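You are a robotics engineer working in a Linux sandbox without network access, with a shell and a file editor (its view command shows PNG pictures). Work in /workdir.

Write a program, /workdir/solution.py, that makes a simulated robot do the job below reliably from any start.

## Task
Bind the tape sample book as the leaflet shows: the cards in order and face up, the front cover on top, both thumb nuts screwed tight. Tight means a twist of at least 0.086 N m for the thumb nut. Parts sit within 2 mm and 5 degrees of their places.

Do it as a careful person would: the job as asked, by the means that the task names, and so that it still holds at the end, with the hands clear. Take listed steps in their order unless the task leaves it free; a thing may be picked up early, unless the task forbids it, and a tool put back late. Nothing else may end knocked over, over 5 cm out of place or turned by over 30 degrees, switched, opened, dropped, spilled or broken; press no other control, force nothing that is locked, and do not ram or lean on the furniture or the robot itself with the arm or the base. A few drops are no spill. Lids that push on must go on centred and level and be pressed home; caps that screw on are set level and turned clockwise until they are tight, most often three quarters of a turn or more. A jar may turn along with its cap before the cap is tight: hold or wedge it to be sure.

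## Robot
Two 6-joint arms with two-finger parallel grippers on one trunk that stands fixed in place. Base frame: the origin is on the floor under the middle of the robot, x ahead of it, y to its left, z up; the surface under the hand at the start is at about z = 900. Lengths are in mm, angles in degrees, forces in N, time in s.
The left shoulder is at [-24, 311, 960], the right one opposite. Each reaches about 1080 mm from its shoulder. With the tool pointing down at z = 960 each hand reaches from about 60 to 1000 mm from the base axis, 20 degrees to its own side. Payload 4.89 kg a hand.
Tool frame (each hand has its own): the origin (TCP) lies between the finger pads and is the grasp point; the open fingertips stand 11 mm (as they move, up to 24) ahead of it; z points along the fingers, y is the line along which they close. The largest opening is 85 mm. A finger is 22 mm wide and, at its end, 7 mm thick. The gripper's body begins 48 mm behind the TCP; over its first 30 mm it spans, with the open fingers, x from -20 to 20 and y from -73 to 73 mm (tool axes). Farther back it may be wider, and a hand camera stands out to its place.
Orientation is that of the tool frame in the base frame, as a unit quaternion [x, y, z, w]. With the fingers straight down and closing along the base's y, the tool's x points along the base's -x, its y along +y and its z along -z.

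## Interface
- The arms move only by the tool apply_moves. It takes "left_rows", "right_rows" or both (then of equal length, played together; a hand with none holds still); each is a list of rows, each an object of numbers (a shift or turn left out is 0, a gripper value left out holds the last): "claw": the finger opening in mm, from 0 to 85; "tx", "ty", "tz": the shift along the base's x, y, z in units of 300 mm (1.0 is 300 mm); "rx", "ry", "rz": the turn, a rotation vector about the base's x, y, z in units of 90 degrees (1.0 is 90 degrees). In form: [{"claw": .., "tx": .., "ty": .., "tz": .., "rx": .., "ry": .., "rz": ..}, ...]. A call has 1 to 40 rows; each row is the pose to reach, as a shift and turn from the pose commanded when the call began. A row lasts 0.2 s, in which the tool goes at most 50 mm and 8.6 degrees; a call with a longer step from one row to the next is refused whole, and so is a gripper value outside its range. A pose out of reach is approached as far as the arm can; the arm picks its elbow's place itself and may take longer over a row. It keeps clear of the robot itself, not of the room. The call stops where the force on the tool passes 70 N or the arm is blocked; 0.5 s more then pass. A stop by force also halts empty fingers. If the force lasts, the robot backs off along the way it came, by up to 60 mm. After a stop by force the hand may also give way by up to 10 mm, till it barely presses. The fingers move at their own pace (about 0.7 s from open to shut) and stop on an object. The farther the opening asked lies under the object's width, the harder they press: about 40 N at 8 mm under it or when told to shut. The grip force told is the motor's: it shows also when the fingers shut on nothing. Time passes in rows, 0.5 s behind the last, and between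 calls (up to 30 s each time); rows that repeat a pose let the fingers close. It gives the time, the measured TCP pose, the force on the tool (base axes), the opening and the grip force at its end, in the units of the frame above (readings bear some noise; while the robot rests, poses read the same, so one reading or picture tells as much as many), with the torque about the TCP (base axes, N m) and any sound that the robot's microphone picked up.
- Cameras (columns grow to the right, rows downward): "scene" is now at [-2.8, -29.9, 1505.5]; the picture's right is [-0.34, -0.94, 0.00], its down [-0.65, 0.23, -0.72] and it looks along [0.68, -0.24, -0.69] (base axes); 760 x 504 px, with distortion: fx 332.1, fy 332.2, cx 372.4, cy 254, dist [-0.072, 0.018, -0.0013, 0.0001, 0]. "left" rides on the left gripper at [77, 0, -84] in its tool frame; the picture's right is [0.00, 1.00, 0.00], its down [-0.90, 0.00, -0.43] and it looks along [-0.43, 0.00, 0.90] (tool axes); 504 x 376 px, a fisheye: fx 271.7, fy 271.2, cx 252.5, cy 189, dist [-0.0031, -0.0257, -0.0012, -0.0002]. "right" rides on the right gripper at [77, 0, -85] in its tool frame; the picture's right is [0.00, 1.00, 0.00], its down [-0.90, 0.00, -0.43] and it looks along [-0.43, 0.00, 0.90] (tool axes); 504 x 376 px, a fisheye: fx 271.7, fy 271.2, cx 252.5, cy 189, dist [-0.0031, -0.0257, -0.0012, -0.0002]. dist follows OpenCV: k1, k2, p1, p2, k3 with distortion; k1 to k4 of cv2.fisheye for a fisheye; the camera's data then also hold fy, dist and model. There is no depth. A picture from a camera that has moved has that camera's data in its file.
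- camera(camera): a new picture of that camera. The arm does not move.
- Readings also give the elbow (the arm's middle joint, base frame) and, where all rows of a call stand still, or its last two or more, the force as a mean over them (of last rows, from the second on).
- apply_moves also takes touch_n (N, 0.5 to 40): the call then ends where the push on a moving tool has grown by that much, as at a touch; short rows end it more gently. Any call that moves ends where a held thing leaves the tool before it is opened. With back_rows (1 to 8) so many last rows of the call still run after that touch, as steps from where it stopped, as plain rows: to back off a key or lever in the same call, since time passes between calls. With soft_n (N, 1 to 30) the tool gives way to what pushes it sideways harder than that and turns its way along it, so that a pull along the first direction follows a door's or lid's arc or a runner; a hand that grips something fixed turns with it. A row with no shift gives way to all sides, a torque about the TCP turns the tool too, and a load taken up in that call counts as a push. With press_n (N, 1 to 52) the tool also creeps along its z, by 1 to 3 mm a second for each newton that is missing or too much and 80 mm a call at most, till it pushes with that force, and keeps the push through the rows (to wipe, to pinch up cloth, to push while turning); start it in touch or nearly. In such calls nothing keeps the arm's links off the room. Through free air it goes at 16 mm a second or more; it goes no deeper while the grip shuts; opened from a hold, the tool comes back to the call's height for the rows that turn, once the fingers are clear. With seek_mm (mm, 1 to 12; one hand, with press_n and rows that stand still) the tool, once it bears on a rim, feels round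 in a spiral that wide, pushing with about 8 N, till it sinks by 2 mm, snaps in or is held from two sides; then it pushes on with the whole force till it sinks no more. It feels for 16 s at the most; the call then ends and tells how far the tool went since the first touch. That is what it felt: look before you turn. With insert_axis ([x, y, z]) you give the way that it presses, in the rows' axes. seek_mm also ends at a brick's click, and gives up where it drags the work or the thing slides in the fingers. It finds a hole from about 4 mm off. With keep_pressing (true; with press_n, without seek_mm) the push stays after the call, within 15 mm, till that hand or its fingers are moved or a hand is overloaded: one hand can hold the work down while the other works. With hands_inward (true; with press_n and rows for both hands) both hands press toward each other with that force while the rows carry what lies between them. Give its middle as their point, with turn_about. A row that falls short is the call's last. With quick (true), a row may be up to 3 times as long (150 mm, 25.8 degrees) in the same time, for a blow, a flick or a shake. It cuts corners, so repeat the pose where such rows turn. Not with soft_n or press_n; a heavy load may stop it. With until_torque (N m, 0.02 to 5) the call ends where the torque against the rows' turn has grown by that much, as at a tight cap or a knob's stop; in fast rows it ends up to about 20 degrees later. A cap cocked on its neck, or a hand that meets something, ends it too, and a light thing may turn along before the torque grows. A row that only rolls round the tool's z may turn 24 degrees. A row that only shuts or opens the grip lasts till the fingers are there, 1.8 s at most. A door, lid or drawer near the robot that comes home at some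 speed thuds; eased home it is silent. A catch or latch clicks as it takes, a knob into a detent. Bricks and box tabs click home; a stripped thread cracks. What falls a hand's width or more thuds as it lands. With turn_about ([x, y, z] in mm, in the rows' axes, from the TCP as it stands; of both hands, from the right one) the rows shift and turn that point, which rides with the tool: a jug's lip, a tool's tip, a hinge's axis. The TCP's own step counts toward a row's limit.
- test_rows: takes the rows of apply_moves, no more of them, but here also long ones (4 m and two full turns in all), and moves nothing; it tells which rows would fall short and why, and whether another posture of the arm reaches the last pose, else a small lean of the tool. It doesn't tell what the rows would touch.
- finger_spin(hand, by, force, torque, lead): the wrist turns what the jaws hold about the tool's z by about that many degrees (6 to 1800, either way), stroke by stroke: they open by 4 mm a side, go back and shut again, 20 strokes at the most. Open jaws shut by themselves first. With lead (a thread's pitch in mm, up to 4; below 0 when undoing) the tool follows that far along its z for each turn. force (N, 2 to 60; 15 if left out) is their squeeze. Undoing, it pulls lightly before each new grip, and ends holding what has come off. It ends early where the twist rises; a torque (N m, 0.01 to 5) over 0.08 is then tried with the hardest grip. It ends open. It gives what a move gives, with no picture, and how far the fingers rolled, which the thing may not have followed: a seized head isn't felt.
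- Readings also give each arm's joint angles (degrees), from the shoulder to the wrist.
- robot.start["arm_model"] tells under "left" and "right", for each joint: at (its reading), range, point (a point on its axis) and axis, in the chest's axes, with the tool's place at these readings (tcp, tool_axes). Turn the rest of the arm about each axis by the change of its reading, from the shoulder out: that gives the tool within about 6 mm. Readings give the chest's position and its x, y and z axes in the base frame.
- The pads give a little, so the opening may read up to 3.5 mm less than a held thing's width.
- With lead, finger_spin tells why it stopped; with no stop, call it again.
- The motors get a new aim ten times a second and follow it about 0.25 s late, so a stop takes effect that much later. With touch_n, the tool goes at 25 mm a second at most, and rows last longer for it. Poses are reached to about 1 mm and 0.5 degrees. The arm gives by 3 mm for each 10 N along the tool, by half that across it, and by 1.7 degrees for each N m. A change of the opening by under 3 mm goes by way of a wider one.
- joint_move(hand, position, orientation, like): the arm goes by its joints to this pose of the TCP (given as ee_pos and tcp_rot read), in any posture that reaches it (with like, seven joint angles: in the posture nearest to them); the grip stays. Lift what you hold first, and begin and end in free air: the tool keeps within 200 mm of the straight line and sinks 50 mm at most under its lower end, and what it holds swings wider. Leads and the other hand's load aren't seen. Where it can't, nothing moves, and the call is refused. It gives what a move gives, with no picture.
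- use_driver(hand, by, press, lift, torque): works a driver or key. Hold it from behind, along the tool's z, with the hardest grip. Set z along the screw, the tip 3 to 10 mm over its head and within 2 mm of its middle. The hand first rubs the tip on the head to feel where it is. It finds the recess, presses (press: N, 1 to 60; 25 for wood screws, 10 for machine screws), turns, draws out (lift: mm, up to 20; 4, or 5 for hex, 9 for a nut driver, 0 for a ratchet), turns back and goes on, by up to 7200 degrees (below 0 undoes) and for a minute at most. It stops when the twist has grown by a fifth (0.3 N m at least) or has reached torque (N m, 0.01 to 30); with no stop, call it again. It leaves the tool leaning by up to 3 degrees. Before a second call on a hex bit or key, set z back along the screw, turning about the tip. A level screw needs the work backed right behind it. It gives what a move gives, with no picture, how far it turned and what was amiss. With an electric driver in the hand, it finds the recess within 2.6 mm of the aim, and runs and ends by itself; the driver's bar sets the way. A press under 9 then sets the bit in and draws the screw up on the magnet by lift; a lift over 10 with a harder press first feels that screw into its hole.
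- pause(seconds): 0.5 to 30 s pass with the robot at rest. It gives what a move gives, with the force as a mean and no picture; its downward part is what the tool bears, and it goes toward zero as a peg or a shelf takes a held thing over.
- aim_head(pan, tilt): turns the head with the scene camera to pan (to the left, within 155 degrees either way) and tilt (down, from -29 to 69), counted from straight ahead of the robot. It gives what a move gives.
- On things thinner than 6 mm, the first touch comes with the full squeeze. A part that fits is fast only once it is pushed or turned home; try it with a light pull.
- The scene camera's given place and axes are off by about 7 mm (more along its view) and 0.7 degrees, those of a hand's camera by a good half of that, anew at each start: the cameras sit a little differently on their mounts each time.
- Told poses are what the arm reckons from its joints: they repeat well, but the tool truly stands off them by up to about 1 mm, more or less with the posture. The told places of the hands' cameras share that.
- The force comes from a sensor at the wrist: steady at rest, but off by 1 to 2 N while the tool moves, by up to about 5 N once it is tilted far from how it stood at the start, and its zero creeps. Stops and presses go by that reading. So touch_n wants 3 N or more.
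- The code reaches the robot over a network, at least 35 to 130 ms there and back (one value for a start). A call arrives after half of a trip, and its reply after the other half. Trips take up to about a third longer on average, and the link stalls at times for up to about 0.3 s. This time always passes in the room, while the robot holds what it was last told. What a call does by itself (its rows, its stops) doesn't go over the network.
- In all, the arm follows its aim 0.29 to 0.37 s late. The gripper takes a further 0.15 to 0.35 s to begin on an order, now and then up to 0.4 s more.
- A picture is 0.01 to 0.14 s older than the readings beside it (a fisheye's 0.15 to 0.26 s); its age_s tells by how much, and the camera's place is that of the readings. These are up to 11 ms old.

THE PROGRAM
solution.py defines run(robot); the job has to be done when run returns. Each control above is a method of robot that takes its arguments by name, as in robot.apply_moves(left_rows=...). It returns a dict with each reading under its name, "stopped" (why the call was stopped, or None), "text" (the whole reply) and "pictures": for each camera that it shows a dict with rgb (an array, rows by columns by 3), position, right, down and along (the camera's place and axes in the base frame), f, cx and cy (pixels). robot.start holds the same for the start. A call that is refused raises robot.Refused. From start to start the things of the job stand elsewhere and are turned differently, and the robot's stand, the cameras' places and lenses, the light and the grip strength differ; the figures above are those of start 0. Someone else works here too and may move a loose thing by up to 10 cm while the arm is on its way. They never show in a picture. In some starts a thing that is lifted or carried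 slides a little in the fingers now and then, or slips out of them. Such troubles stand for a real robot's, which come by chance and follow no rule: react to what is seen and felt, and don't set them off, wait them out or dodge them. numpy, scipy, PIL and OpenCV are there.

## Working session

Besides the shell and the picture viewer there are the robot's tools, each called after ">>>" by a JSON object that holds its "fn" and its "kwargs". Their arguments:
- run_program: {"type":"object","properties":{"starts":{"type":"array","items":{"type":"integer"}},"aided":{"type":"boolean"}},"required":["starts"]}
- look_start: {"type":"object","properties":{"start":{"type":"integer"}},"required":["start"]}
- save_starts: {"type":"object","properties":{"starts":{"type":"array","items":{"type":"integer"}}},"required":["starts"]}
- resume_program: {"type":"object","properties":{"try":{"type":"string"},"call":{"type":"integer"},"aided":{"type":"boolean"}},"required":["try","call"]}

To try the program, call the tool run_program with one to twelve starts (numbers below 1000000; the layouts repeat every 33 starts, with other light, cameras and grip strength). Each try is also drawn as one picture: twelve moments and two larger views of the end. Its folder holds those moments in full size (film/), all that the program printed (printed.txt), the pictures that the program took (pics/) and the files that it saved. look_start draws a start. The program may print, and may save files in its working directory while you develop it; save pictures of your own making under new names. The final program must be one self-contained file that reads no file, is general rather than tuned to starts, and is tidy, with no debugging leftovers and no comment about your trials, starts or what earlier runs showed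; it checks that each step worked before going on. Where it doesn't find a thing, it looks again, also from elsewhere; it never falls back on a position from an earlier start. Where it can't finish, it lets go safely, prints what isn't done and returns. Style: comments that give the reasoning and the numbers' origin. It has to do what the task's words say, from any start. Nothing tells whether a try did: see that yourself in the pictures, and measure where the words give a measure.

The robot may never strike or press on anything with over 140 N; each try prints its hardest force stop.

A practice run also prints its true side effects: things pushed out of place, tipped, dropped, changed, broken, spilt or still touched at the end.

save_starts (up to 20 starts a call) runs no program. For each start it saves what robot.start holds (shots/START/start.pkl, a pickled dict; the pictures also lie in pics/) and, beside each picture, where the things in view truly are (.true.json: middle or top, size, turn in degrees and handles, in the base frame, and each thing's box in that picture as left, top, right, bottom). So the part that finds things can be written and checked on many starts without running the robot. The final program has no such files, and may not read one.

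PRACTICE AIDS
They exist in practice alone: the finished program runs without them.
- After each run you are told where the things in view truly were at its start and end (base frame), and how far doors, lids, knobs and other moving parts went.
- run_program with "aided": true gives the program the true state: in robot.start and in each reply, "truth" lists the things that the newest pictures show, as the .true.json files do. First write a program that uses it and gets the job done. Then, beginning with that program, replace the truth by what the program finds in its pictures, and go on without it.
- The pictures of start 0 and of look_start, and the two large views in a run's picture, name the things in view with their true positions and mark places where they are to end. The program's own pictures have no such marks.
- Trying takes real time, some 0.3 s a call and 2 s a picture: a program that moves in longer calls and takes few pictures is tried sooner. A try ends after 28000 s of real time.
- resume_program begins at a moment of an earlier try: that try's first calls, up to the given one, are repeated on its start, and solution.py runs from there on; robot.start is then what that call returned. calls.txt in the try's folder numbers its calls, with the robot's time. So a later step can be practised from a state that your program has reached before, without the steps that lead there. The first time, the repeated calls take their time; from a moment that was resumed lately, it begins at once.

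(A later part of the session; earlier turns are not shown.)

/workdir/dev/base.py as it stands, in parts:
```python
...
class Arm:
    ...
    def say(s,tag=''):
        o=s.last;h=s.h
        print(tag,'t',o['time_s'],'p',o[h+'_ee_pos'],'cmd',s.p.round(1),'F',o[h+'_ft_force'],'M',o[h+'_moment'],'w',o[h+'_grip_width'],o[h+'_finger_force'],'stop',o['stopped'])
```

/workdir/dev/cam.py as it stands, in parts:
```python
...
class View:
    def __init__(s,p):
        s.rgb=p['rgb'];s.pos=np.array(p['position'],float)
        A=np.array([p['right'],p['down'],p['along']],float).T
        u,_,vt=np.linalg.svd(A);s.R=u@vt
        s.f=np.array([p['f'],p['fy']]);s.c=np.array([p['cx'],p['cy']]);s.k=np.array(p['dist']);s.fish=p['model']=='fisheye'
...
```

View /workdir/pics/m.png

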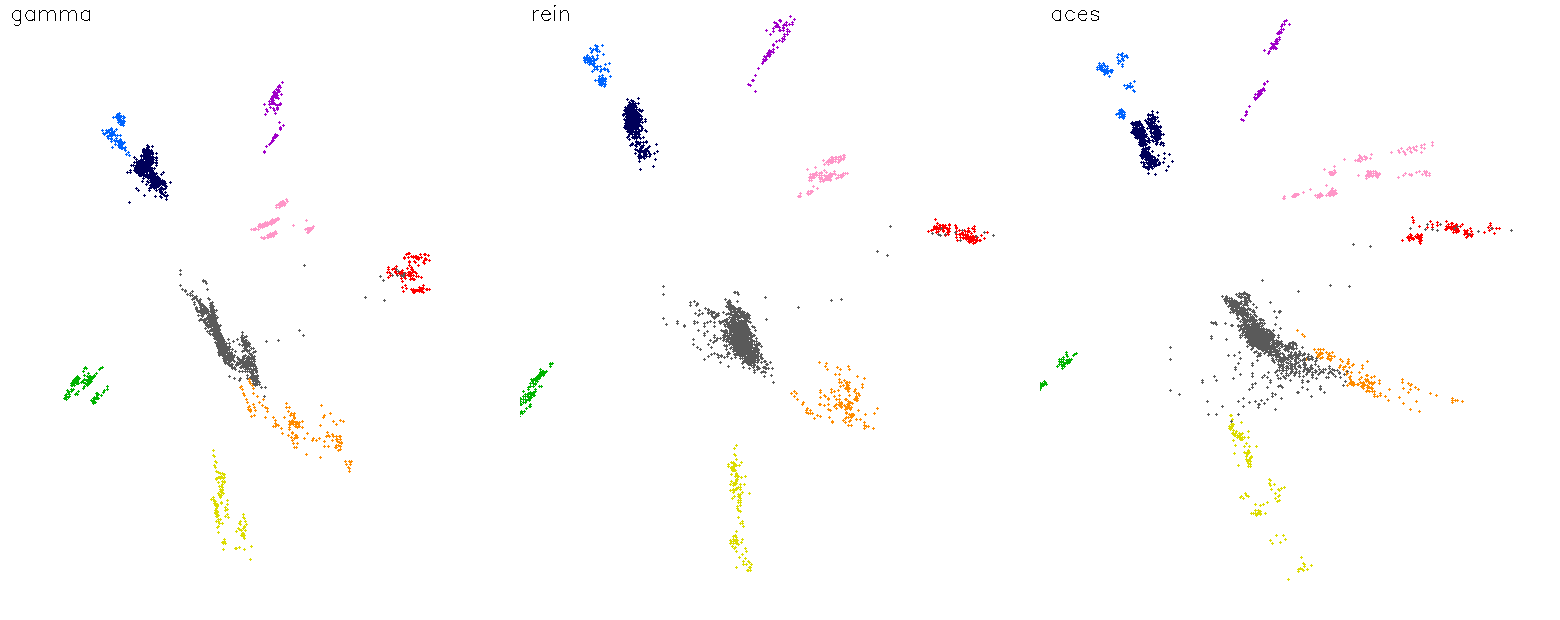

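```bash
cd /workdir; mkdir -p src; cat > src/10_parts.py <<'E'
import itertools

import cv2
import numpy as np
from scipy.optimize import least_squares
from scipy.spatial.transform import Rotation

# --------------------------------------------------------------------------
# The parts. Sizes (mm) are measured in rectified pictures of the hand camera.
# A sheet (card or cover) has its frame in the middle of its top face: x along
# it, y towards the spine (the edge with the holes), z up.
# --------------------------------------------------------------------------
CARDS = ("red", "orange", "yellow", "green", "blue", "purple", "pink")  # leaflet, steps 2 to 8
ORDER = ("back",) + CARDS + ("front",)                                  # steps 1 to 9
HALF_LENGTH, HALF_WIDTH = 75.0, 26.0
THICK = {name: 3.0 if name in CARDS else 4.0 for name in ORDER}
TAB_X = {name: 19.5 * (i - 3) for i, name in enumerate(CARDS)}          # index tabs on the fore-edge
TAB_HALF, TAB_OUT = 8.0, 7.0
POSTS = np.array([[-50.0, 17.0, 0.0], [50.0, 17.0, 0.0]])               # the holes lie there too
TABLE_Z = 900.0
POST_TOP = TABLE_Z + 37.0
RAIL_TOP = TABLE_Z + 14.0
RAIL_INNER = 47.0                                                       # from a resting card's middle
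NUT_RADIUS, NUT_HEIGHT = 9.0, 12.0
# Height of each sheet's top face in the finished book.
LEVEL = dict(zip(ORDER, TABLE_Z + np.cumsum([THICK[name] for name in ORDER])))


# --------------------------------------------------------------------------
# Poses are 4 x 4 matrices in the base frame.
# --------------------------------------------------------------------------
def pose(position=(0.0, 0.0, 0.0), axes=np.eye(3)):
    matrix = np.eye(4)
    matrix[:3, :3], matrix[:3, 3] = axes, position
    return matrix


def turn(axis, degrees):
    return Rotation.from_euler(axis, degrees, degrees=True).as_matrix()


def rotvec(axes):
    return Rotation.from_matrix(axes).as_rotvec(degrees=True)


def nudge(values):
    """The pose for a shift (three values, mm) and a rotation vector (three values, degrees)."""
    return pose(values[:3], cv2.Rodrigues(np.radians(values[3:6]))[0])


def shifted(frame, x=0.0, y=0.0, z=0.0):
    return pose((x, y, z)) @ frame


def at_height(frame, z):
    return shifted(frame, z=z - frame[2, 3])


def lying(x, y, z, yaw):
    return pose((x, y, z), turn("z", yaw))


def place(frame, points):
    return np.asarray(points, float) @ frame[:3, :3].T + frame[:3, 3]


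def inverse(frame):
    return np.linalg.inv(frame)


def yaw_of(frame):
    return np.degrees(np.arctan2(frame[1, 0], frame[0, 0]))


def tilt_of(frame):
    return np.degrees(np.arccos(np.clip(frame[2, 2], -1.0, 1.0)))


def levelled(frame, z):
    return lying(frame[0, 3], frame[1, 3], z, yaw_of(frame))


def wrap(degrees):
    return (degrees + 180.0) % 360.0 - 180.0


def grid(xs, ys, z=0.0):
    x, y = np.meshgrid(xs, ys)
    return np.stack([x, y, np.full(x.shape, float(z))], axis=-1)


def hole_gap(one, other):
    """How far the worse pair of holes of two sheets lies apart, seen from above."""
    return np.linalg.norm((place(one, POSTS) - place(other, POSTS))[:, :2], axis=1).max()


def finger_reach(opening):
    """How far the fingertips stand ahead of the TCP. They swing on 57 mm links, from
    11 mm when open to 24 mm when shut."""
    return -32.5 + np.sqrt(57.0 ** 2 - (opening / 2.0 - 5.5) ** 2)


E
cat > src/20_vision.py <<'E'
# --------------------------------------------------------------------------
# Pictures
# --------------------------------------------------------------------------
# Colours as (log R/G, log B/G) less the same of the table's wood. Taken so, they
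# stay within about 0.1 whatever the light, the shadows and the colour cast.
HUES = {"wood": (0.0, 0.0), "grey": (-0.25, 0.50), "red": (0.80, 0.38), "orange": (0.38, -0.23),
        "yellow": (0.0, -0.58), "green": (-0.75, -0.19), "purple": (0.13, 1.08),
        "pink": (0.31, 0.59), "blue": (-0.51, 0.99), "navy": (-0.39, 0.77)}
HUE_SPREAD = 0.13
# Both covers and the blue card count as one colour; their print tells them apart.
BLUISH = ("back", "front", "blue")


def _tone_table():
    """The camera squeezes highlights, which pales them. This undoes it, so that shade
    scales all three channels alike."""
    value = np.arange(256) / 255.0
    linear = np.where(value < 0.04045, value / 12.92, ((value + 0.055) / 1.055) ** 2.4)
    return ((linear / (1.0 - 0.7 * linear) + 0.004) ** (1 / 2.2)).astype(np.float32)


TONE = _tone_table()


def sample(image, pixels):
    pixels = pixels.astype(np.float32)
    rows = pixels.reshape(-1, pixels.shape[-2], 2)
    values = cv2.remap(image, rows[..., 0], rows[..., 1], cv2.INTER_LINEAR)
    return values.reshape(pixels.shape[:-1] + image.shape[2:])


class Optics:
    """What all pictures of the hand camera share: the error of its told place (shift, turn)
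    and lens (focal length and bend in percent, centre in pixels), and the wood's hue."""

    def __init__(self):
        self.error = np.zeros(10)
        self.wood = None


class View:
    """One picture of the hand camera, with the tool's pose and opening at that moment."""

    def __init__(self, picture, tool, opening, optics):
        axes = np.array([picture["right"], picture["down"], picture["along"]], float).T
        self.told = pose(picture["position"], Rotation.from_matrix(axes).as_matrix())
        self.focal = np.array([picture["f"], picture["fy"]], float)
        self.centre = np.array([picture["cx"], picture["cy"]], float)
        self.dist = np.array(picture["dist"], float)
        self.tool, self.opening, self.optics = tool, opening, optics
        self.light = TONE[np.asarray(picture["rgb"], np.uint8)]
        self.smooth = cv2.GaussianBlur(self.light, (0, 0), 0.7)
        logs = np.log(self.smooth)
        self.raw_hue = logs[..., [0, 2]] - logs[..., [1]]
        self.free = self._free_of_hand()
        self._chances = None

    def eye(self):
        return (self.told @ nudge(self.optics.error))[:3, 3]

    def project(self, points, error=None):
        """Pixels of points in the base frame, by OpenCV's fisheye model."""
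        error = self.optics.error if error is None else error
        camera = self.told @ nudge(error)
        seen = (points - camera[:3, 3]) @ camera[:3, :3]
        radius = np.hypot(seen[..., 0], seen[..., 1]) + 1e-9
        angle = np.arctan2(radius, seen[..., 2])
        square, k = angle ** 2, self.dist
        bent = angle * (1 + square * (k[0] + error[7] / 100 + square * (k[1] + square * (k[2] + square * k[3]))))
        focal = self.focal * (1 + error[6] / 100)
        return seen[..., :2] * (bent / radius)[..., None] * focal + self.centre + error[8:10]

    def _free_of_hand(self):
        """1 where the picture shows the room, 0 on the gripper and outside the lens circle."""
        height, width = self.light.shape[:2]
        free = np.zeros((height, width), np.uint8)
        cv2.circle(free, tuple(int(c) for c in self.centre), 262, 1, -1)
        free[:2], free[-2:], free[:, :2], free[:, -2:] = 0, 0, 0, 0
        half, tip = self.opening / 2, finger_reach(self.opening)
        # Each part is the hull of its sections (half size in x, y from, y to, z), tool axes.
        parts = [[(20, -45, 45, -48), (30, -45, 45, -75)]]
        for side in (-1, 1):
            knuckle = (14, side * (half - 1), side * (half + 32), tip - 42)
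            parts.append([(11, side * half, side * (half + 8), tip), (11, side * half, side * (half + 14), tip - 38)])
            parts.append([knuckle, (20, side * (half - 1), side * (half + 8), tip - 46), (20, side * 7, side * 60, -62)])
        hand = np.zeros_like(free)
        for sections in parts:
            corners = [(sign * x, y, z) for x, *ys, z in sections for y in ys for sign in (-1, 1)]
            pixels = self.project(place(self.tool, corners)).round().astype(np.int32)
            cv2.fillConvexPoly(hand, cv2.convexHull(pixels), 1)
        free[cv2.dilate(hand, np.ones((11, 11), np.uint8)) > 0] = 0
        return free.astype(np.float32)

    def shows(self, points):
        return sample(self.free, self.project(points)) > 0.99

    def hue(self):
        return self.raw_hue - self.optics.wood

    def chance(self, colour):
        """For each pixel, how likely it has this colour (or that of this sheet)."""
        if self._chances is None:
            hue = self.hue()
            cost = np.stack([((hue - h) ** 2).sum(-1) for h in HUES.values()]) / (2 * HUE_SPREAD ** 2)
            odds = np.exp(cost.min(0) - cost)
            self._chances = dict(zip(HUES, (odds / odds.sum(0)).astype(np.float32)))
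            self._chances["bluish"] = self._chances["blue"] + self._chances["navy"]
        return self._chances["bluish" if colour in BLUISH else colour]


def wood_hue(views):
    """The table fills most of the pictures, so its hue is the commonest warm, bright one."""
    hues = []
    for view in views:
        level = view.smooth[..., 1]
        bright = (view.free > 0) & (level > np.median(level[view.free > 0]))
        hues.append(view.raw_hue[bright & (view.raw_hue[..., 1] < -0.2)][::5])
    hues = np.concatenate(hues)
    mode = np.median(hues, axis=0)
    for radius in (0.3, 0.2, 0.12, 0.12):
        mode = np.median(hues[np.linalg.norm(hues - mode, axis=1) < radius], axis=0)
    return mode


def from_above(views, layer, points):
    """layer(view) drawn onto a level grid of points and averaged over the views.
    Also tells where any view saw the grid."""
    total, weight = np.zeros(points.shape[:2], np.float32), np.zeros(points.shape[:2], np.float32)
    for view in views:
        pixels = view.project(points)
        ray = view.eye() - points
        steepness = np.clip(ray[..., 2] / np.linalg.norm(ray, axis=-1), 0, 1)
        share = (sample(view.free, pixels) * steepness ** 4).astype(np.float32)
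        total += share * sample(layer(view), pixels)
        weight += share
    return total / np.maximum(weight, 1e-4), weight > 0.01


# --------------------------------------------------------------------------
# Finding sheets: a template gives the rough place, the outline the exact one.
# --------------------------------------------------------------------------
def rough_sheets(views, name, window, z, count):
    """The best few places for a sheet of this colour at height z, within
    window = (x from, x to, y from, y to). The spine's side is still open."""
    step, rim = 2.5, 90.0
    xs, ys = np.arange(window[0] - rim, window[1] + rim, step), np.arange(window[2] - rim, window[3] + rim, step)
    colour, _ = from_above(views, lambda view: view.chance(name), grid(xs, ys, z))
    cell = grid(np.arange(-rim, rim + 1, step), np.arange(-rim, rim + 1, step))
    best, best_yaw = np.full(colour.shape, -1.0, np.float32), np.zeros(colour.shape)
    for yaw in np.arange(0.0, 180.0, 5.0):
        local = np.abs(cell @ turn("z", yaw))
        outside = np.maximum(local[..., 0] - HALF_LENGTH, local[..., 1] - HALF_WIDTH)
        # The print pales the middle of a sheet, so its border counts most.
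        inner = np.where(outside < -7, 0.3, 1.0) * (outside < 0)
        around = (outside > 2) & (outside < 10)
        score = cv2.filter2D(colour, -1, (inner / inner.sum() - around / around.sum()).astype(np.float32))
        best_yaw[score > best] = yaw
        best = np.maximum(best, score)
    margin = int(rim / step)
    best[:margin], best[-margin:], best[:, :margin], best[:, -margin:] = -1, -1, -1, -1
    found = []
    while len(found) < count and best.max() > 0.15:
        row, column = np.unravel_index(best.argmax(), best.shape)
        found.append(lying(xs[column], ys[row], z, best_yaw[row, column]))
        cv2.circle(best, (int(column), int(row)), int(40 / step), -1.0, -1)
    return found


def outline(name):
    """Points on a sheet's top edge and their outward normals, clear of corners and tab."""
    points = []
    for x in np.arange(-69.0, 70.0, 3.0):
        points.append((x, HALF_WIDTH, 0, 0, 1, 0))
        if abs(x - TAB_X.get(name, 999)) > TAB_HALF + 3:
            points.append((x, -HALF_WIDTH, 0, 0, -1, 0))
    for y, side in itertools.product(np.arange(-21.0, 22.0, 2.0), (-1, 1)):
        points.append((side * HALF_LENGTH, y, 0, side, 0, 0))
    points = np.array(points, float)
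    return points[:, :3], points[:, 3:]


class Edges:
    """Where one view shows the outline of a sheet that lies about at frame."""

    def __init__(self, view, name, frame, reach):
        points, normals = outline(name)
        # Where the camera sees a side face, the colour ends at that face's lower edge.
        eye = place(inverse(frame), view.eye())
        points[((eye - points) * normals).sum(1) > 0, 2] = -THICK[name]
        pixels = view.project(place(frame, points))
        along = view.project(place(frame, points + np.cross(normals, (0, 0, 1)))) - pixels
        along /= np.linalg.norm(along, axis=1, keepdims=True)
        across = along[:, ::-1] * (1, -1)
        scale = ((view.project(place(frame, points + normals)) - pixels) * across).sum(1)
        across *= np.sign(scale)[:, None]
        limit = np.maximum(np.abs(scale) * reach, 2.5)
        offsets = np.arange(-np.ceil(limit.max()) - 3, np.ceil(limit.max()) + 3.1, 0.5)
        lines = pixels[:, None] + offsets[:, None] * across[:, None]

        def profile(image):
            return sum(sample(image, lines + shift * along[:, None]) for shift in (-1, 0, 1)) / 3

        light, chance, free = profile(view.smooth), profile(view.chance(name)), profile(view.free) > 0.99
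        # The part of the light that is not the sheet's own colour is nil all over the sheet,
        # lit or shaded, and steps up at its edge.
        hue = np.array(HUES[name if name in CARDS else "navy"]) + view.optics.wood
        own = np.exp([hue[0], 0.0, hue[1]])
        sure = light[(chance > 0.9) & free & (offsets < 0)]
        if len(sure) > 50:
            own = np.median(sure / sure[:, 1:2], axis=0)
        own /= np.linalg.norm(own)
        foreign = np.linalg.norm(light - (light @ own)[..., None] * own, axis=-1)
        slope = np.roll(foreign, -1, 1) - np.roll(foreign, 1, 1)
        contrast = np.roll(chance, 5, 1) * (1 - np.roll(chance, -5, 1))
        peak = (slope >= np.roll(slope, 1, 1)) & (slope >= np.roll(slope, -1, 1)) & (slope > 0.004)
        usable = peak & (contrast > 0.25) & np.roll(free, 5, 1) & np.roll(free, -5, 1)
        score = np.where(usable & (np.abs(offsets) <= limit[:, None]), contrast * np.sqrt(np.abs(slope)), 0)
        rows = np.flatnonzero(score.max(1) > 0)
        best = score.argmax(1)[rows]
        left, middle, right = (slope[rows, best + i] for i in (-1, 0, 1))
        offset = offsets[best] + 0.25 * (left - right) / np.minimum(left - 2 * middle + right, -1e-9)
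        self.view, self.visible = view, int(free[:, np.abs(offsets) <= 3].all(1).sum())
        self.points, self.normals, self.across = points[rows], normals[rows], across[rows]
        self.pixels = pixels[rows] + offset[:, None] * across[rows]

    def misses(self, frame, error=None):
        """Pixels by which the outline of a sheet at frame misses these edges."""
        return ((self.view.project(place(frame, self.points), error) - self.pixels) * self.across).sum(1)


class Fit:
    """A sheet's pose fitted to its outline in some views. slack tells how far its height (mm)
    and tilt (degrees) may be expected to differ from the guess, reach how far off the guess is."""

    def __init__(self, views, name, guess, slack=(10.0, 8.0), reach=5.0):
        self.name, self.frame = name, guess
        spread = np.array([30.0, 30.0, slack[0], slack[1], slack[1], 15.0])
        values = np.zeros(6)
        for search in (reach, reach * 0.6, reach * 0.3, 1.0):
            self.edges = [Edges(view, name, self.frame, search) for view in views]
            soft = max(0.4, search / 3)

            def residuals(v):
                miss = np.concatenate([edges.misses(guess @ nudge(v)) for edges in self.edges])
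                # Cauchy's loss keeps false edges from pulling; half a pixel is the noise.
                return np.r_[np.sign(miss) * soft * np.sqrt(np.log1p((miss / soft) ** 2)) / 0.5, v / spread]

            values = least_squares(residuals, values, max_nfev=15).x
            self.frame = guess @ nudge(values)
        close = [np.abs(edges.misses(self.frame)) < 1.0 for edges in self.edges]
        normals = np.concatenate([edges.normals[c] for edges, c in zip(self.edges, close)])
        self.share = len(normals) / max(1, sum(edges.visible for edges in self.edges))
        self.sides = [int((normals @ n > 0.5).sum()) for n in ((1, 0, 0), (-1, 0, 0), (0, 1, 0), (0, -1, 0))]
        # Most of what is in view must agree, and all four sides must have a say.
        self.good = self.share > 0.55 and min(self.sides) >= 4


def print_contrast(views, frame, xs):
    """How much paler a sheet is near its fore-edge than near its spine, over these xs. The
    print lies off the middle, so this is above zero only for the right face, rightly turned."""
    steps = []
    for view in views:
        palest = np.log(view.smooth.min(axis=2))
        fore, spine = (place(frame, grid(xs, side * np.arange(12.0, 19.0, 2.0))) for side in (-1, 1))
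        step = sample(palest, view.project(fore)).mean(0) - sample(palest, view.project(spine)).mean(0)
        steps.extend(step[view.shows(fore).all(0) & view.shows(spine).all(0)])
    return float(np.median(steps)) if len(steps) >= 4 else 0.0


def post_evidence(views, frame):
    """The share of the posts' length that differs from what lies beside it in the picture."""
    hits = []
    for view, foot in itertools.product(views, place(frame, POSTS)):
        axis = np.array([(foot[0], foot[1], z) for z in np.arange(TABLE_Z + 8, POST_TOP, 2.0)])
        aside = np.cross(foot - view.eye(), (0, 0, 1))
        aside *= 5.5 / (np.linalg.norm(aside) + 1e-9)
        middle, left, right = (np.log(sample(view.smooth, view.project(axis + s * aside))) for s in (0, -1, 1))
        odd = np.minimum(np.linalg.norm(middle - left, axis=1), np.linalg.norm(middle - right, axis=1))
        hits.extend(odd[view.shows(axis)] > 0.2)
    return float(np.mean(hits)) if hits else 0.0


HALF_TURN = pose(axes=turn("z", 180))


def identify(views, name, frame):
    """frame turned so that its y points to the spine, if the sheet there is this one, face up."""
    middle, ends = np.arange(-35.0, 36.0, 2.5), np.r_[-66.0:-53.0:2.0, 54.0:67.0:2.0]
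    pale = print_contrast(views, frame, middle)
    if name == "back":
        posts = [post_evidence(views, side) for side in (frame, frame @ HALF_TURN)]
        if abs(pale) > 0.1 or abs(posts[0] - posts[1]) < 0.15:
            return None
        return frame if posts[0] > posts[1] else frame @ HALF_TURN
    if abs(pale) < 0.06:
        return None
    frame = frame if pale > 0 else frame @ HALF_TURN
    if name in BLUISH:
        # The front cover's label leaves its ends bare; a card's print runs all along.
        labelled = print_contrast(views, frame, ends) < 0.3 * abs(pale)
        if labelled != (name == "front"):
            return None
    return frame


def find_sheet(views, name, window, heights):
    """The fit of this sheet within window, lying face up at about one of the heights, or None."""
    for z in heights:
        for guess in rough_sheets(views, name, window, z, 4 if name in BLUISH else 2):
            # The view that shows most of the sheet, and most steeply, is the one to trust.
            rim = place(guess, outline(name)[0])
            ranked = sorted(views, key=lambda v: np.linalg.norm(v.eye() - guess[:3, 3]) / (v.shows(rim).mean() + 0.01) ** 3)
            for view in ranked[:2]:
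                fit = Fit([view], name, guess, reach=7.0)
                frame = identify([view], name, fit.frame) if fit.good else None
                if frame is not None:
                    fit = Fit([view], name, frame, reach=2.0)
                    if fit.good:
                        return fit
    return None


def calibrate(optics, views, sheets):
    """Sets the camera's error from views of sheets (name: rough pose) that lie still and level.
    Turning the hand between views shows where the camera sits about the tool's axis; the
    sheets' known size and height give the rest. Returns the mean miss in pixels."""
    sightings = []
    for (name, frame), view in itertools.product(sheets.items(), views):
        if view.shows(place(frame, outline(name)[0])).mean() > 0.7:
            fit = Fit([view], name, frame, slack=(4.0, 1.0), reach=9.0)
            if fit.good:
                sightings.append((list(sheets).index(name), fit.edges[0]))
    frames = list(sheets.values())
    # Expected errors: the mount's as told, the lens's a guess. Each sheet may shift and turn.
    spread = np.r_[4, 4, 4, 0.4, 0.4, 0.4, 1, 1, 3, 3, np.tile([20, 20, 0.2, 5], len(frames))]

    def misses(values):
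        moved = [f @ lying(*v) for f, v in zip(frames, values[10:].reshape(-1, 4))]
        return np.concatenate([edges.misses(moved[i], values[:10]) for i, edges in sightings])

    if len(sightings) < 4:
        return np.inf
    values = np.r_[optics.error, np.zeros(4 * len(frames))]
    for soft in (3.0, 0.5):
        # Neighbouring edge points err together, so they count as if their noise were 2 pixels.
        values = least_squares(lambda v: np.r_[misses(v), 2.0 * v / spread], values, loss="soft_l1", f_scale=soft,
                               x_scale=spread, max_nfev=25).x
    optics.error = values[:10]
    return float(np.abs(misses(values)).mean())


E
cat > dev/t1.py <<'E'
import pickle,time,sys
exec(open('/workdir/src/10_parts.py').read()+open('/workdir/src/20_vision.py').read())
np.set_printoptions(precision=2,suppress=True,linewidth=170)
def tool(d): return pose(d['p'],Rotation.from_quat(d['q']).as_matrix())
def tpose(t,name):
    f=lying(t['centre'][0],t['centre'][1],904 if name=='back' else 914+THICK[name],t['yaw'])
    return f@pose((0,3.5,0)) if name in CARDS else f
if __name__=='__main__':
  for s in (0,7,24,30):
    D=pickle.load(open(f'runs/005_start{s}/D.pkl','rb'));T={}
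    for d in D:
        for t in d['truth']: T[t['name'].split()[0]]=t
    o=Optics();V=[View(d['pic'],tool(d),d['w'],o) for d in D]
    o.wood=wood_hue(V[:4]);t0=time.time();print('==',s,o.wood)
    S={}
    for n in ORDER:
        f=find_sheet(V[:4],n,(250,1050,-620,-50),[904 if n=='back' else 917])
        if f is None: print(n,'NONE');continue
        e=inverse(tpose(T[n],n))@f.frame;S[n]=levelled(f.frame,904 if n=='back' else 914+THICK[n])
        print(n,e[:3,3].round(1),rotvec(e[:3,:3]).round(1),'%.2f'%f.share,end=' | ')
    print('t',time.time()-t0);t0=time.time()
    r=calibrate(o,V[:9],S);print('cal',r,o.error,time.time()-t0)
    for i,n in ((7,'back'),(8,'back'),(11,'yellow'),(12,'orange'),(13,'front')):
        f=Fit([V[i]],n,S[n],reach=6);e=inverse(tpose(T[n],n))@f.frame
        print('  ',n,e[:3,3],rotvec(e[:3,:3]),'%.2f'%f.share,f.sides,'rms %.2f'%np.median(np.abs(f.edges[0].misses(f.frame))))
    if s==7:
        ims=[]
        for i,n in ((8,'back'),(12,'orange')):
            v=View(D[i]['pic'],tool(D[i]),D[i]['w'],o);f=Fit([v],n,S[n],reach=6)
            im=D[i]['pic']['rgb'].copy();im[v.free==0]=im[v.free==0]//2+np.array([0,70,0],np.uint8);im=cv2.resize(im,None,fx=1.5,fy=1.5)
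            for p in f.edges[0].pixels: cv2.circle(im,tuple(((p+.5)*1.5-.5).round().astype(int).tolist()),1,(255,0,0),-1)
            ims.append(im)
        cv2.imwrite('pics/m.png',np.hstack(ims)[:,:,::-1])
E
python3 dev/t1.py
```

```text
== 0 [ 0.33 -0.53]
back [ 2.4 -4.8 -0.7] [-0.1 -1.7 -0. ] 1.00 | red [ 2.8 -6.5 -2.8] [ 7.   0.1 -0.4] 0.90 | orange [ 5.5 -5.2 -4.8] [ 1.8  6.  -0.8] 0.87 | yellow [ 1.7 -5.2 -5.3] [ 0.4 -0.5 -0.5] 0.89 | green [ 4.1 -2.6  0.7] [-1.  -0.  -0.4] 1.00 | blue [ 3.1 -4.5 -1.4] [-0.9 -0.2 -0.3] 0.97 | purple [ 4.4 -4.8 -0.2] [-0.5  0.8 -0. ] 0.85 | pink [ 0.8 -4.4  4.8] [-0.2 -8.4 -0. ] 0.83 | front [ 4.5 -3.1  0.1] [ 0.4  0.2 -0.5] 0.96 | t 3.680075168609619
cal 0.43556027778276907 [-3.56  2.27 -0.81 -0.17 -0.25  0.    0.04  0.09 -0.63  0.07] 2.1536381244659424
   back [-0.16 -0.93  0.41] [ 0.05 -0.28 -0.13] 0.84 [5, 19, 45, 47] rms 0.12
   back [ 2.09 -1.03  0.41] [ 0.03  0.25 -0.18] 0.76 [0, 0, 41, 47] rms 0.10
   yellow [-1.49 -1.59 -1.95] [-0.37  0.48 -0.33] 0.88 [22, 22, 38, 33] rms 0.25
   orange [-0.81 -1.07 -1.78] [ 0.23  0.81 -0.38] 0.94 [19, 22, 42, 40] rms 0.17
   front [-0.17  0.24  0.24] [ 0.17 -0.16 -0.34] 0.96 [21, 22, 46, 43] rms 0.10
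== 7 [ 0.27 -0.48]
back [-1.3  2.2 -3. ] [ 0.1 -0.1 -0.5] 0.92 | red [-0.5  2.1 -2.5] [ 0.9 -0.8 -0.1] 1.00 | orange [-2.9  1.3 -2.4] [0.7 0.8 0. ] 0.95 | yellow [-2.2  1.7 -4.9] [ 5.2 -1.6 -1.2] 0.93 | green [3.5 3.  4. ] [ 0.7 -1.7 -0.1] 0.95 | blue [-0.3  2.2 -1.9] [-0.7  0.3 -0.1] 0.97 | purple [-2.1  0.6 -2. ] [ 0.5  0.1 -0.4] 0.98 | pink [-1.7  3.1 -5.1] [ 1.2 -0.5 -0. ] 0.96 | front [2.9 1.7 0.7] [ 1.1 -0.8 -0.4] 0.80 | t 3.6812760829925537
cal 0.36734554296535726 [ 1.55  0.8  -4.76  0.02 -0.32 -0.19  0.81 -0.4  -0.93  0.02] 1.2301645278930664
   back [-1.02  1.2   1.26] [ 0.22 -0.43 -0.28] 0.75 [21, 18, 19, 46] rms 0.08
   back [-0.67  0.68  1.12] [ 2.04  0.08 -0.45] 0.54 [4, 0, 19, 37] rms 0.15
   yellow [0.38 1.57 0.58] [0.02 0.57 0.38] 0.86 [0, 9, 45, 23] rms 0.29
   orange [-1.88  1.35  0.18] [-0.15 -0.18 -0.27] 0.84 [20, 22, 28, 40] rms 0.33
   front [-0.23  0.55  1.55] [ 0.13 -0.4  -0.15] 0.91 [22, 22, 47, 35] rms 0.14
== 24 [ 0.26 -0.54]
back [0.3 4.5 4.5] [1.5 0.1 0. ] 0.96 | red [-2.1  2.9  2.6] [-2.8  2.9  0.6] 0.99 | orange [-1.6  2.7  4.3] [-1.4  1.7 -0. ] 0.81 | yellow [-4.   4.2  2. ] [ 2.9 -1.3 -0.5] 0.94 | green [-1.6  3.8  6.5] [ 0.1  0.3 -0.7] 0.90 | blue [-2.   2.6  4.2] [1.7 1.1 0.1] 0.96 | purple [-2.6  2.5  6.2] [ 0.5 -0.7 -0.8] 0.98 | pink [-3.   3.6  3.7] [0.9 0.4 0.4] 0.88 | front [-1.   3.6  6.4] [ 0.7  0.  -0.4] 0.99 | t 3.519266366958618
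cal 0.35048415033395597 [ 4.06 -2.21  3.11  0.15 -0.03  0.08  0.34 -0.44 -0.56 -0.01] 1.6152491569519043
   back [-1.58 -0.3   0.53] [ 1.24 -0.24 -0.  ] 0.94 [22, 19, 42, 47] rms 0.11
   back [-1.66 -0.56  0.45] [-0.67  0.41 -0.04] 0.93 [22, 0, 36, 40] rms 0.07
   yellow [-1.46 -1.13 -1.59] [0.   0.61 0.25] 0.90 [19, 22, 42, 34] rms 0.17
   orange [-0.36 -1.05 -0.27] [ 0.25  0.88 -0.57] 0.84 [20, 22, 29, 39] rms 0.19
   front [-0.02 -1.21 -0.29] [-0.21 -0.21 -0.42] 0.94 [22, 22, 47, 39] rms 0.12
== 30 [ 0.18 -0.46]
back [ 0.7 -2.9  0.5] [-0.4 -1.1  0.6] 0.98 | red [-3.1 -3.6 -5.2] [ 2.2  3.  -0.8] 0.89 | orange [-2.5 -1.8  8.7] [ 0.7 -6.5 -1.1] 0.84 | yellow [-4.6 -2.7  2.5] [ 7.9 -4.9 -1.7] 0.89 | green [-0.   2.3  5.6] [-1.9 -1.6  0.6] 0.90 | blue [-2.5 -0.9  0.9] [-1.3 -0.5  0.1] 0.84 | purple [-4.8  1.1 -3. ] [ 0.7 -0.2 -0.6] 0.95 | pink [-2.9 -1.8 -3.7] [-0.2  1.1  0.1] 0.88 | front [-3.  -0.9 -1.8] [-0.5  1.4 -0.6] 0.92 | t 3.8786027431488037
cal 0.4868523113365371 [-0.72 -0.8  -2.47 -0.09 -0.11  0.1   0.52 -0.06  0.33  0.78] 2.5473086833953857
   back [-0.6  -1.23  1.32] [-0.31 -0.69  0.36] 0.82 [22, 13, 40, 38] rms 0.14
   back [-0.59 -1.27  0.93] [ 0.31 -0.29  0.25] 0.95 [22, 0, 40, 42] rms 0.10
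   yellow [-0.22  0.18 -1.15] [ 0.12  1.53 -0.42] 0.88 [19, 22, 40, 33] rms 0.20
   orange [-1.67  0.13 -0.87] [ 0.47  0.61 -0.6 ] 0.88 [20, 22, 34, 39] rms 0.16
   front [-2.   -0.05  0.7 ] [ 0.21 -0.35 -0.47] 0.86 [12, 22, 44, 40] rms 0.19
```

View /workdir/pics/m.png

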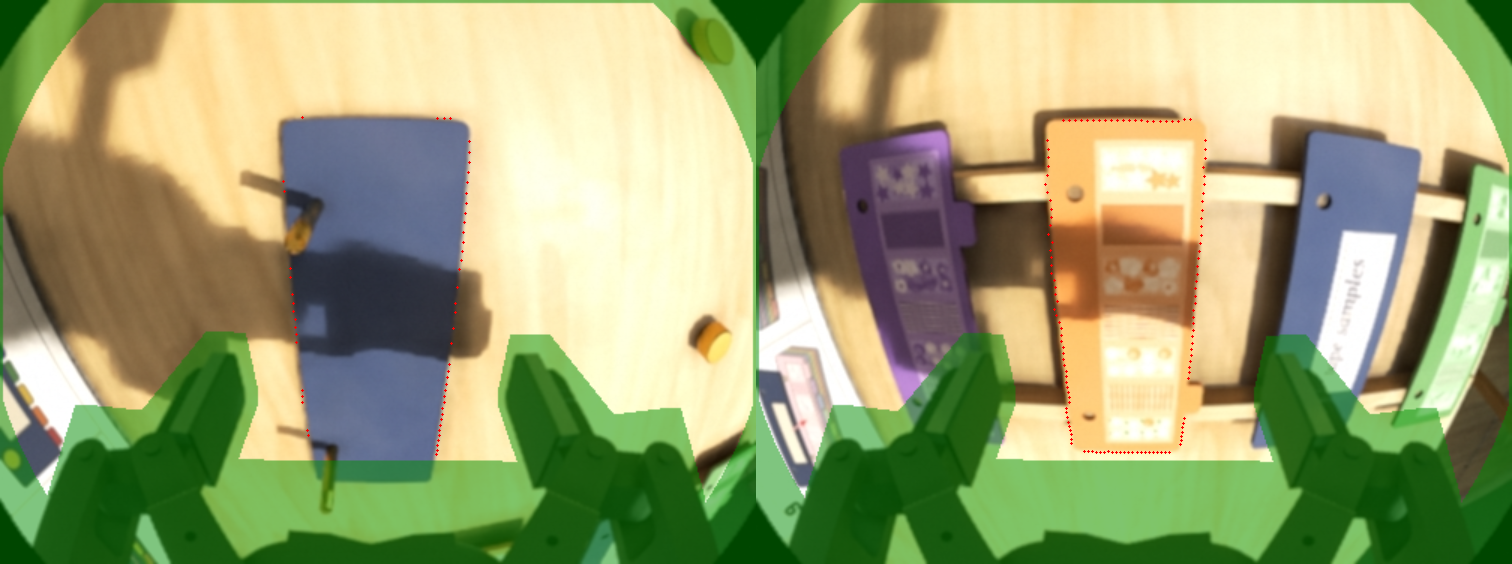

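```bash
cd /workdir; python3 - <<'E'
s=open('src/20_vision.py').read()
a=s.index('class Edges:');b=s.index('class Fit:')
s=s[:a]+'''class Edges:
    """Where one view shows the outline of a sheet that lies about at frame (within reach mm)."""

    def __init__(self, view, name, frame, reach):
        points, normals = outline(name)
        pixels = view.project(place(frame, points))
        along = view.project(place(frame, points + np.cross(normals, (0, 0, 1)))) - pixels
        along /= np.linalg.norm(along, axis=1, keepdims=True)
        across = along[:, ::-1] * (1, -1)
        scale = ((view.project(place(frame, points + normals)) - pixels) * across).sum(1)
        across *= np.sign(scale)[:, None]
        # A side face in view is a dimmer strip of the same colour. It moves the edge
        # outward by about a third of its width and makes it less sure.
        side = np.maximum(((view.project(place(frame, points - (0, 0, THICK[name]))) - pixels) * across).sum(1), 0)
        points[side > 0, 2] = -THICK[name] / 3
        pixels += across * side[:, None] / 3

        def profile(image, offsets):
            lines = pixels[:, None] + offsets[..., None] * across[:, None]
            return sum(sample(image, lines + shift * along[:, None]) for shift in (-1, 0, 1)) / 3

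        # First, to a pixel or so: where the sheet's colour ends.
        limit = np.maximum(np.abs(scale) * reach, 2.0)
        offsets = np.arange(-np.ceil(limit.max()), np.ceil(limit.max()) + 0.1, 0.5)
        inside, outside = (sum(profile(view.chance(name), offsets + sign * d) for d in (1, 2, 3)) / 3 for sign in (-1, 1))
        step = np.where(np.abs(offsets) <= limit[:, None], inside - outside, 0)
        rough = offsets[step.argmax(1)][:, None]
        near = np.arange(-4.0, 4.1, 0.5)
        self.visible = int((profile(view.free, near[None]) > 0.99).all(1).sum())
        found = (step.max(1) > 0.3) & (profile(view.free, rough + near) > 0.99).all(1)

        # Then exactly: mix the channels so that what lies beyond the edge cancels, lit or
        # shaded. What is left is the sheet alone, and its steepest fall is the edge.
        light = profile(view.mixing, rough + near).astype(float)
        own, beyond = light[:, near <= -2.5].mean(1), light[:, near >= 2]
        clutter = np.einsum("nsi,nsj->nij", beyond, beyond) / beyond.shape[1]
        clutter += (0.05 * np.linalg.norm(own, axis=1) + 0.003)[:, None, None] ** 2 * np.eye(3)
        mix = np.linalg.solve(clutter, own[..., None])[..., 0]
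        sheet = np.einsum("nsi,ni->ns", light, mix) / ((own * mix).sum(1, keepdims=True) + 1e-9)
        fall = sheet[:, :-2] - sheet[:, 2:]
        best = fall[:, 2:-2].argmax(1) + 2
        left, middle, right = (fall[np.arange(len(fall)), best + i] for i in (-1, 0, 1))
        found &= (middle >= np.maximum(left, right)) & (middle > 0.12)
        offset = rough[:, 0] + near[best + 1] + 0.25 * (left - right) / np.minimum(left - 2 * middle + right, -1e-9)
        self.view, self.points, self.normals, self.across = view, points[found], normals[found], across[found]
        self.pixels = (pixels + offset[:, None] * across)[found]
        self.trust = 1 / np.hypot(1.0, 0.7 * side[found])

    def misses(self, frame, error=None):
        """Pixels by which the outline of a sheet at frame misses these edges, weighted by trust."""
        miss = self.view.project(place(frame, self.points), error) - self.pixels
        return (miss * self.across).sum(1) * self.trust


'''+s[b:]
s=s.replace('''        logs = np.log(self.smooth)
''','''        self.mixing = cv2.GaussianBlur(MIX(np.asarray(picture["rgb"], np.uint8)).astype(np.float32), (0, 0), 0.7)
        logs = np.log(self.smooth)
''')
s=s.replace('''        parts = [[(20, -45, 45, -48), (30, -45, 45, -75)]]
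''','''        parts = [[(16, y, y + 10, -48), (30, y, y + 10, -80)] for y in range(-40, 40, 10)]
''')
s=s.replace("(20, side * 7, side * 60, -62)]","(20, side * 11, side * 50, -56)]")
open('src/20_vision.py','w').write(s)
E
cat > dev/t2.py <<'E'
exec(open('/workdir/dev/t1.py').read().split("if __name__")[0])
def lin(c):
    c=c/255;return np.where(c<.04045,c/12.92,((c+.055)/1.055)**2.4)
for key,MIX in (('tone',lambda c:TONE[c]),('disp',lambda c:c/255.),('lin',lin),('tonelin',lambda c:TONE[c]**2.2)):
  print('#####',key)
  for s in (0,7,24,30):
    D=pickle.load(open(f'runs/005_start{s}/D.pkl','rb'));T={}
    for d in D:
        for t in d['truth']: T[t['name'].split()[0]]=t
    o=Optics();V=[View(d['pic'],tool(d),d['w'],o) for d in D]
    o.wood=wood_hue(V[:4]);S={n:tpose(T[n],n) for n in ORDER}
    r=calibrate(o,V[:9],S);print(s,'cal %.2f'%r,o.error,end='\n   ')
    for i,n in ((7,'back'),(8,'back'),(11,'yellow'),(12,'orange'),(13,'front')):
        f=Fit([V[i]],n,S[n],reach=6);E=f.edges[0]
        r=least_squares(lambda v:E.misses(f.frame@nudge(v))+v[6]*E.trust,np.zeros(7),loss='cauchy',f_scale=.4)
        e=inverse(S[n])@f.frame
        print(n[:2],e[:3,3].round(1),'b%.2f'%r.x[6],'%.2f'%f.share,'m%.2f'%np.median(np.abs(E.misses(f.frame))),end=' | ')
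    print()
E
python3 dev/t2.py
```

```text
##### tone
0 cal 0.26 [-3.8   1.68 -2.07 -0.39 -0.25 -0.03  0.7  -0.36 -0.94  0.62]
   ba [ 0.3 -0.9  2. ] b0.74 0.94 m0.18 | ba [-0.  -1.1  1.2] b0.58 0.93 m0.17 | ye [-0.3 -1.1 -0. ] b-0.04 1.00 m0.10 | or [ 0.2 -0.8 -0.3] b-0.49 1.00 m0.12 | fr [0.1 0.1 0.8] b0.29 0.98 m0.13 | 
7 cal 0.33 [ 1.55 -0.53 -2.86 -0.52 -0.2  -0.19  0.21 -0.3  -0.58  1.26]
   ba [-0.7  0.9  1.2] b0.41 0.93 m0.15 | ba [-0.7  0.7  0.1] b0.54 0.90 m0.17 | ye [-1.3  2.2 -2.2] b0.48 1.00 m0.11 | or [-1.4  1.2 -0.4] b-0.02 0.91 m0.16 | fr [-0.4  0.3  0.7] b0.52 0.92 m0.13 | 
24 cal 0.33 [ 3.71 -2.48  3.17  0.13 -0.06 -0.03  0.42 -0.55 -1.22 -0.17]
   ba [-1.7 -0.3  1.7] b1.46 0.86 m0.24 | ba [-1.6 -0.8  0.6] b1.10 0.92 m0.27 | ye [-0.8 -0.9 -0.3] b-0.35 1.00 m0.10 | or [-1.2 -1.  -0.1] b-0.13 1.00 m0.16 | fr [-0.2 -1.3 -0.2] b0.59 0.99 m0.15 | 
30 cal 0.27 [-0.64 -1.24 -1.58 -0.16 -0.28  0.02  0.51 -0.39 -0.52  0.95]
   ba [-0.2 -1.4  1.9] b0.77 0.88 m0.15 | ba [-0.3 -1.4  0.8] b-0.19 0.91 m0.11 | ye [-1.4  0.3 -1. ] b-0.22 1.00 m0.13 | or [-1.   0.3 -0.4] b0.08 0.98 m0.21 | fr [-1.5 -0.3  0.8] b0.32 0.96 m0.16 | 
##### disp
0 cal 0.41 [-4.33  1.71 -1.07 -0.16 -0.01  0.04 -0.02  0.06 -0.27 -0.44]
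   ba [-0.  -1.  -1.5] b-0.76 0.90 m0.37 | ba [-0.2 -1.2 -0.1] b-1.04 0.88 m0.36 | ye [-0.  -0.7  0.4] b0.27 0.97 m0.20 | or [ 0.7 -0.3  0.7] b0.10 0.99 m0.13 | fr [ 0.1  0.7 -0.6] b0.17 0.90 m0.19 | 
7 cal 0.32 [ 1.04 -0.4  -3.56 -0.48 -0.   -0.16 -0.43  0.59 -0.23  0.96]
   ba [-1.2  1.3 -0.3] b-0.11 0.95 m0.09 | ba [-0.7  1.1 -0. ] b-0.10 0.96 m0.12 | ye [0.3 1.7 0.1] b1.60 1.00 m0.11 | or [-0.5  1.7  1.5] b0.39 0.97 m0.12 | fr [0.1 0.8 1. ] b0.05 0.91 m0.17 | 
24 cal 0.33 [ 3.3  -2.74  3.17 -0.04  0.28  0.06 -0.39  0.34 -0.04  0.52]
   ba [-1.4 -0.  -1. ] b-0.89 0.94 m0.25 | ba [-1.3 -0.2 -0.5] b-0.80 0.90 m0.21 | ye [ 0.1 -0.6  1. ] b0.22 1.00 m0.10 | or [-0.2 -0.6  1. ] b0.05 0.98 m0.12 | fr [ 0.4 -0.8 -0.5] b0.29 0.91 m0.18 | 
30 cal 0.31 [-0.89 -1.43 -1.92  0.01 -0.02  0.04  0.19 -0.05  0.45 -0.11]
   ba [-0.7 -1.4 -1.1] b-0.74 0.88 m0.16 | ba [-0.4 -1.3 -0.5] b0.07 0.93 m0.21 | ye [-0.9  0.5  0.2] b0.36 0.99 m0.12 | or [-0.3  0.5  0.6] b0.13 1.00 m0.11 | fr [-1.1  0.2  0.1] b-0.15 0.93 m0.22 | 
##### lin
0 cal 0.40 [-3.73  1.46 -1.62 -0.23 -0.24 -0.03  0.54 -0.46 -0.86 -0.38]
   ba [ 0.2 -1.   3.6] b0.93 0.83 m0.17 | ba [-0.2 -1.   2. ] b0.79 0.77 m0.13 | ye [-0.3 -1.2 -0. ] b-0.09 1.00 m0.11 | or [ 0.3 -0.8 -0.2] b0.04 1.00 m0.11 | fr [-0.  -0.1  1.1] b0.26 0.87 m0.14 | 
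7 cal 0.34 [ 1.31 -0.73 -2.97 -0.42 -0.07 -0.17  0.01 -0.13 -0.31  0.53]
   ba [-0.9  0.9  1. ] b0.34 0.85 m0.15 | ba [-0.8  0.7  0.1] b0.44 0.91 m0.15 | ye [-0.3  2.3 -1.8] b2.05 1.00 m0.10 | or [-1.   1.3  0.3] b0.42 0.95 m0.13 | fr [-0.4  0.3  0.6] b0.21 0.91 m0.15 | 
24 cal 0.38 [ 2.95 -2.35  3.94  0.05  0.1   0.07 -0.27 -0.   -1.12  0.75]
   ba [-1.4 -0.1  2.2] b1.69 0.71 m0.26 | ba [-1.3 -0.2  1.4] b1.28 0.80 m0.28 | ye [-0.5 -0.6 -0.1] b-0.06 1.00 m0.08 | or [-0.9 -0.6  0.2] b0.24 0.98 m0.11 | fr [-0.2 -0.9 -0.2] b0.67 0.88 m0.16 | 
30 cal 0.32 [-0.51 -1.17 -1.51 -0.1  -0.26 -0.    0.44 -0.45 -0.35  0.68]
   ba [-0.2 -1.4  1.3] b1.79 0.67 m0.32 | ba [-0.2 -1.5  1.4] b0.85 0.83 m0.18 | ye [-1.4  0.2 -0.6] b0.07 1.00 m0.11 | or [-0.8  0.1 -0.1] b0.29 1.00 m0.11 | fr [-1.7 -0.4  0.7] b0.25 0.88 m0.23 | 
##### tonelin
0 cal 0.54 [-3.92  1.48 -1.43 -0.31 -0.3  -0.06  0.37 -0.14 -1.29  0.06]
   ba [ 0.6 -0.9  3.7] b2.07 0.80 m0.20 | ba [-0.2 -0.8  1.9] b0.99 0.74 m0.16 | ye [-0.3 -1.2 -0.1] b-0.30 1.00 m0.12 | or [ 0.1 -0.9 -0.2] b-0.76 0.96 m0.19 | fr [-0.  -0.1  0.9] b0.45 0.83 m0.14 | 
7 cal 0.52 [ 0.92 -0.69 -3.31 -0.72 -0.51 -0.15  0.25 -0.76 -2.78  1.7 ]
   ba [-1.   1.3 -0.3] b0.15 0.82 m0.10 | ba [-1.   0.9 -0.5] b0.16 0.75 m0.16 | ye [-1.4  2.8 -2.4] b0.55 1.00 m0.10 | or [-1.4  1.3 -0.1] b-0.27 0.92 m0.19 | fr [-0.6  0.4  0.8] b-0.07 0.89 m0.21 | 
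24 cal 0.61 [ 3.36 -2.05  4.12  0.08  0.32  0.07 -0.5   0.08  0.34  0.57]
   ba [-1.  -0.   1.9] b-0.28 0.78 m0.14 | ba [-1.5 -0.2  1.3] b0.07 0.90 m0.18 | ye [-0.9 -0.8  0. ] b-0.39 1.00 m0.18 | or [-1.4 -0.9  0.5] b0.07 0.91 m0.25 | fr [-0.6 -1.2 -0.2] b0.06 0.96 m0.18 | 
30 cal 0.50 [-0.68 -0.95 -0.7   0.03 -0.24 -0.02  0.13 -0.26 -0.41  0.53]
   ba [-0.1 -1.7  2.7] b0.74 0.70 m0.24 | ba [-0.4 -1.3  0.9] b0.75 0.78 m0.20 | ye [-1.7  0.3 -1.4] b-0.30 1.00 m0.14 | or [-1.2  0.1 -0.3] b0.18 0.90 m0.17 | fr [-1.9 -0.4  0.2] b-0.01 0.86 m0.25 | 
```

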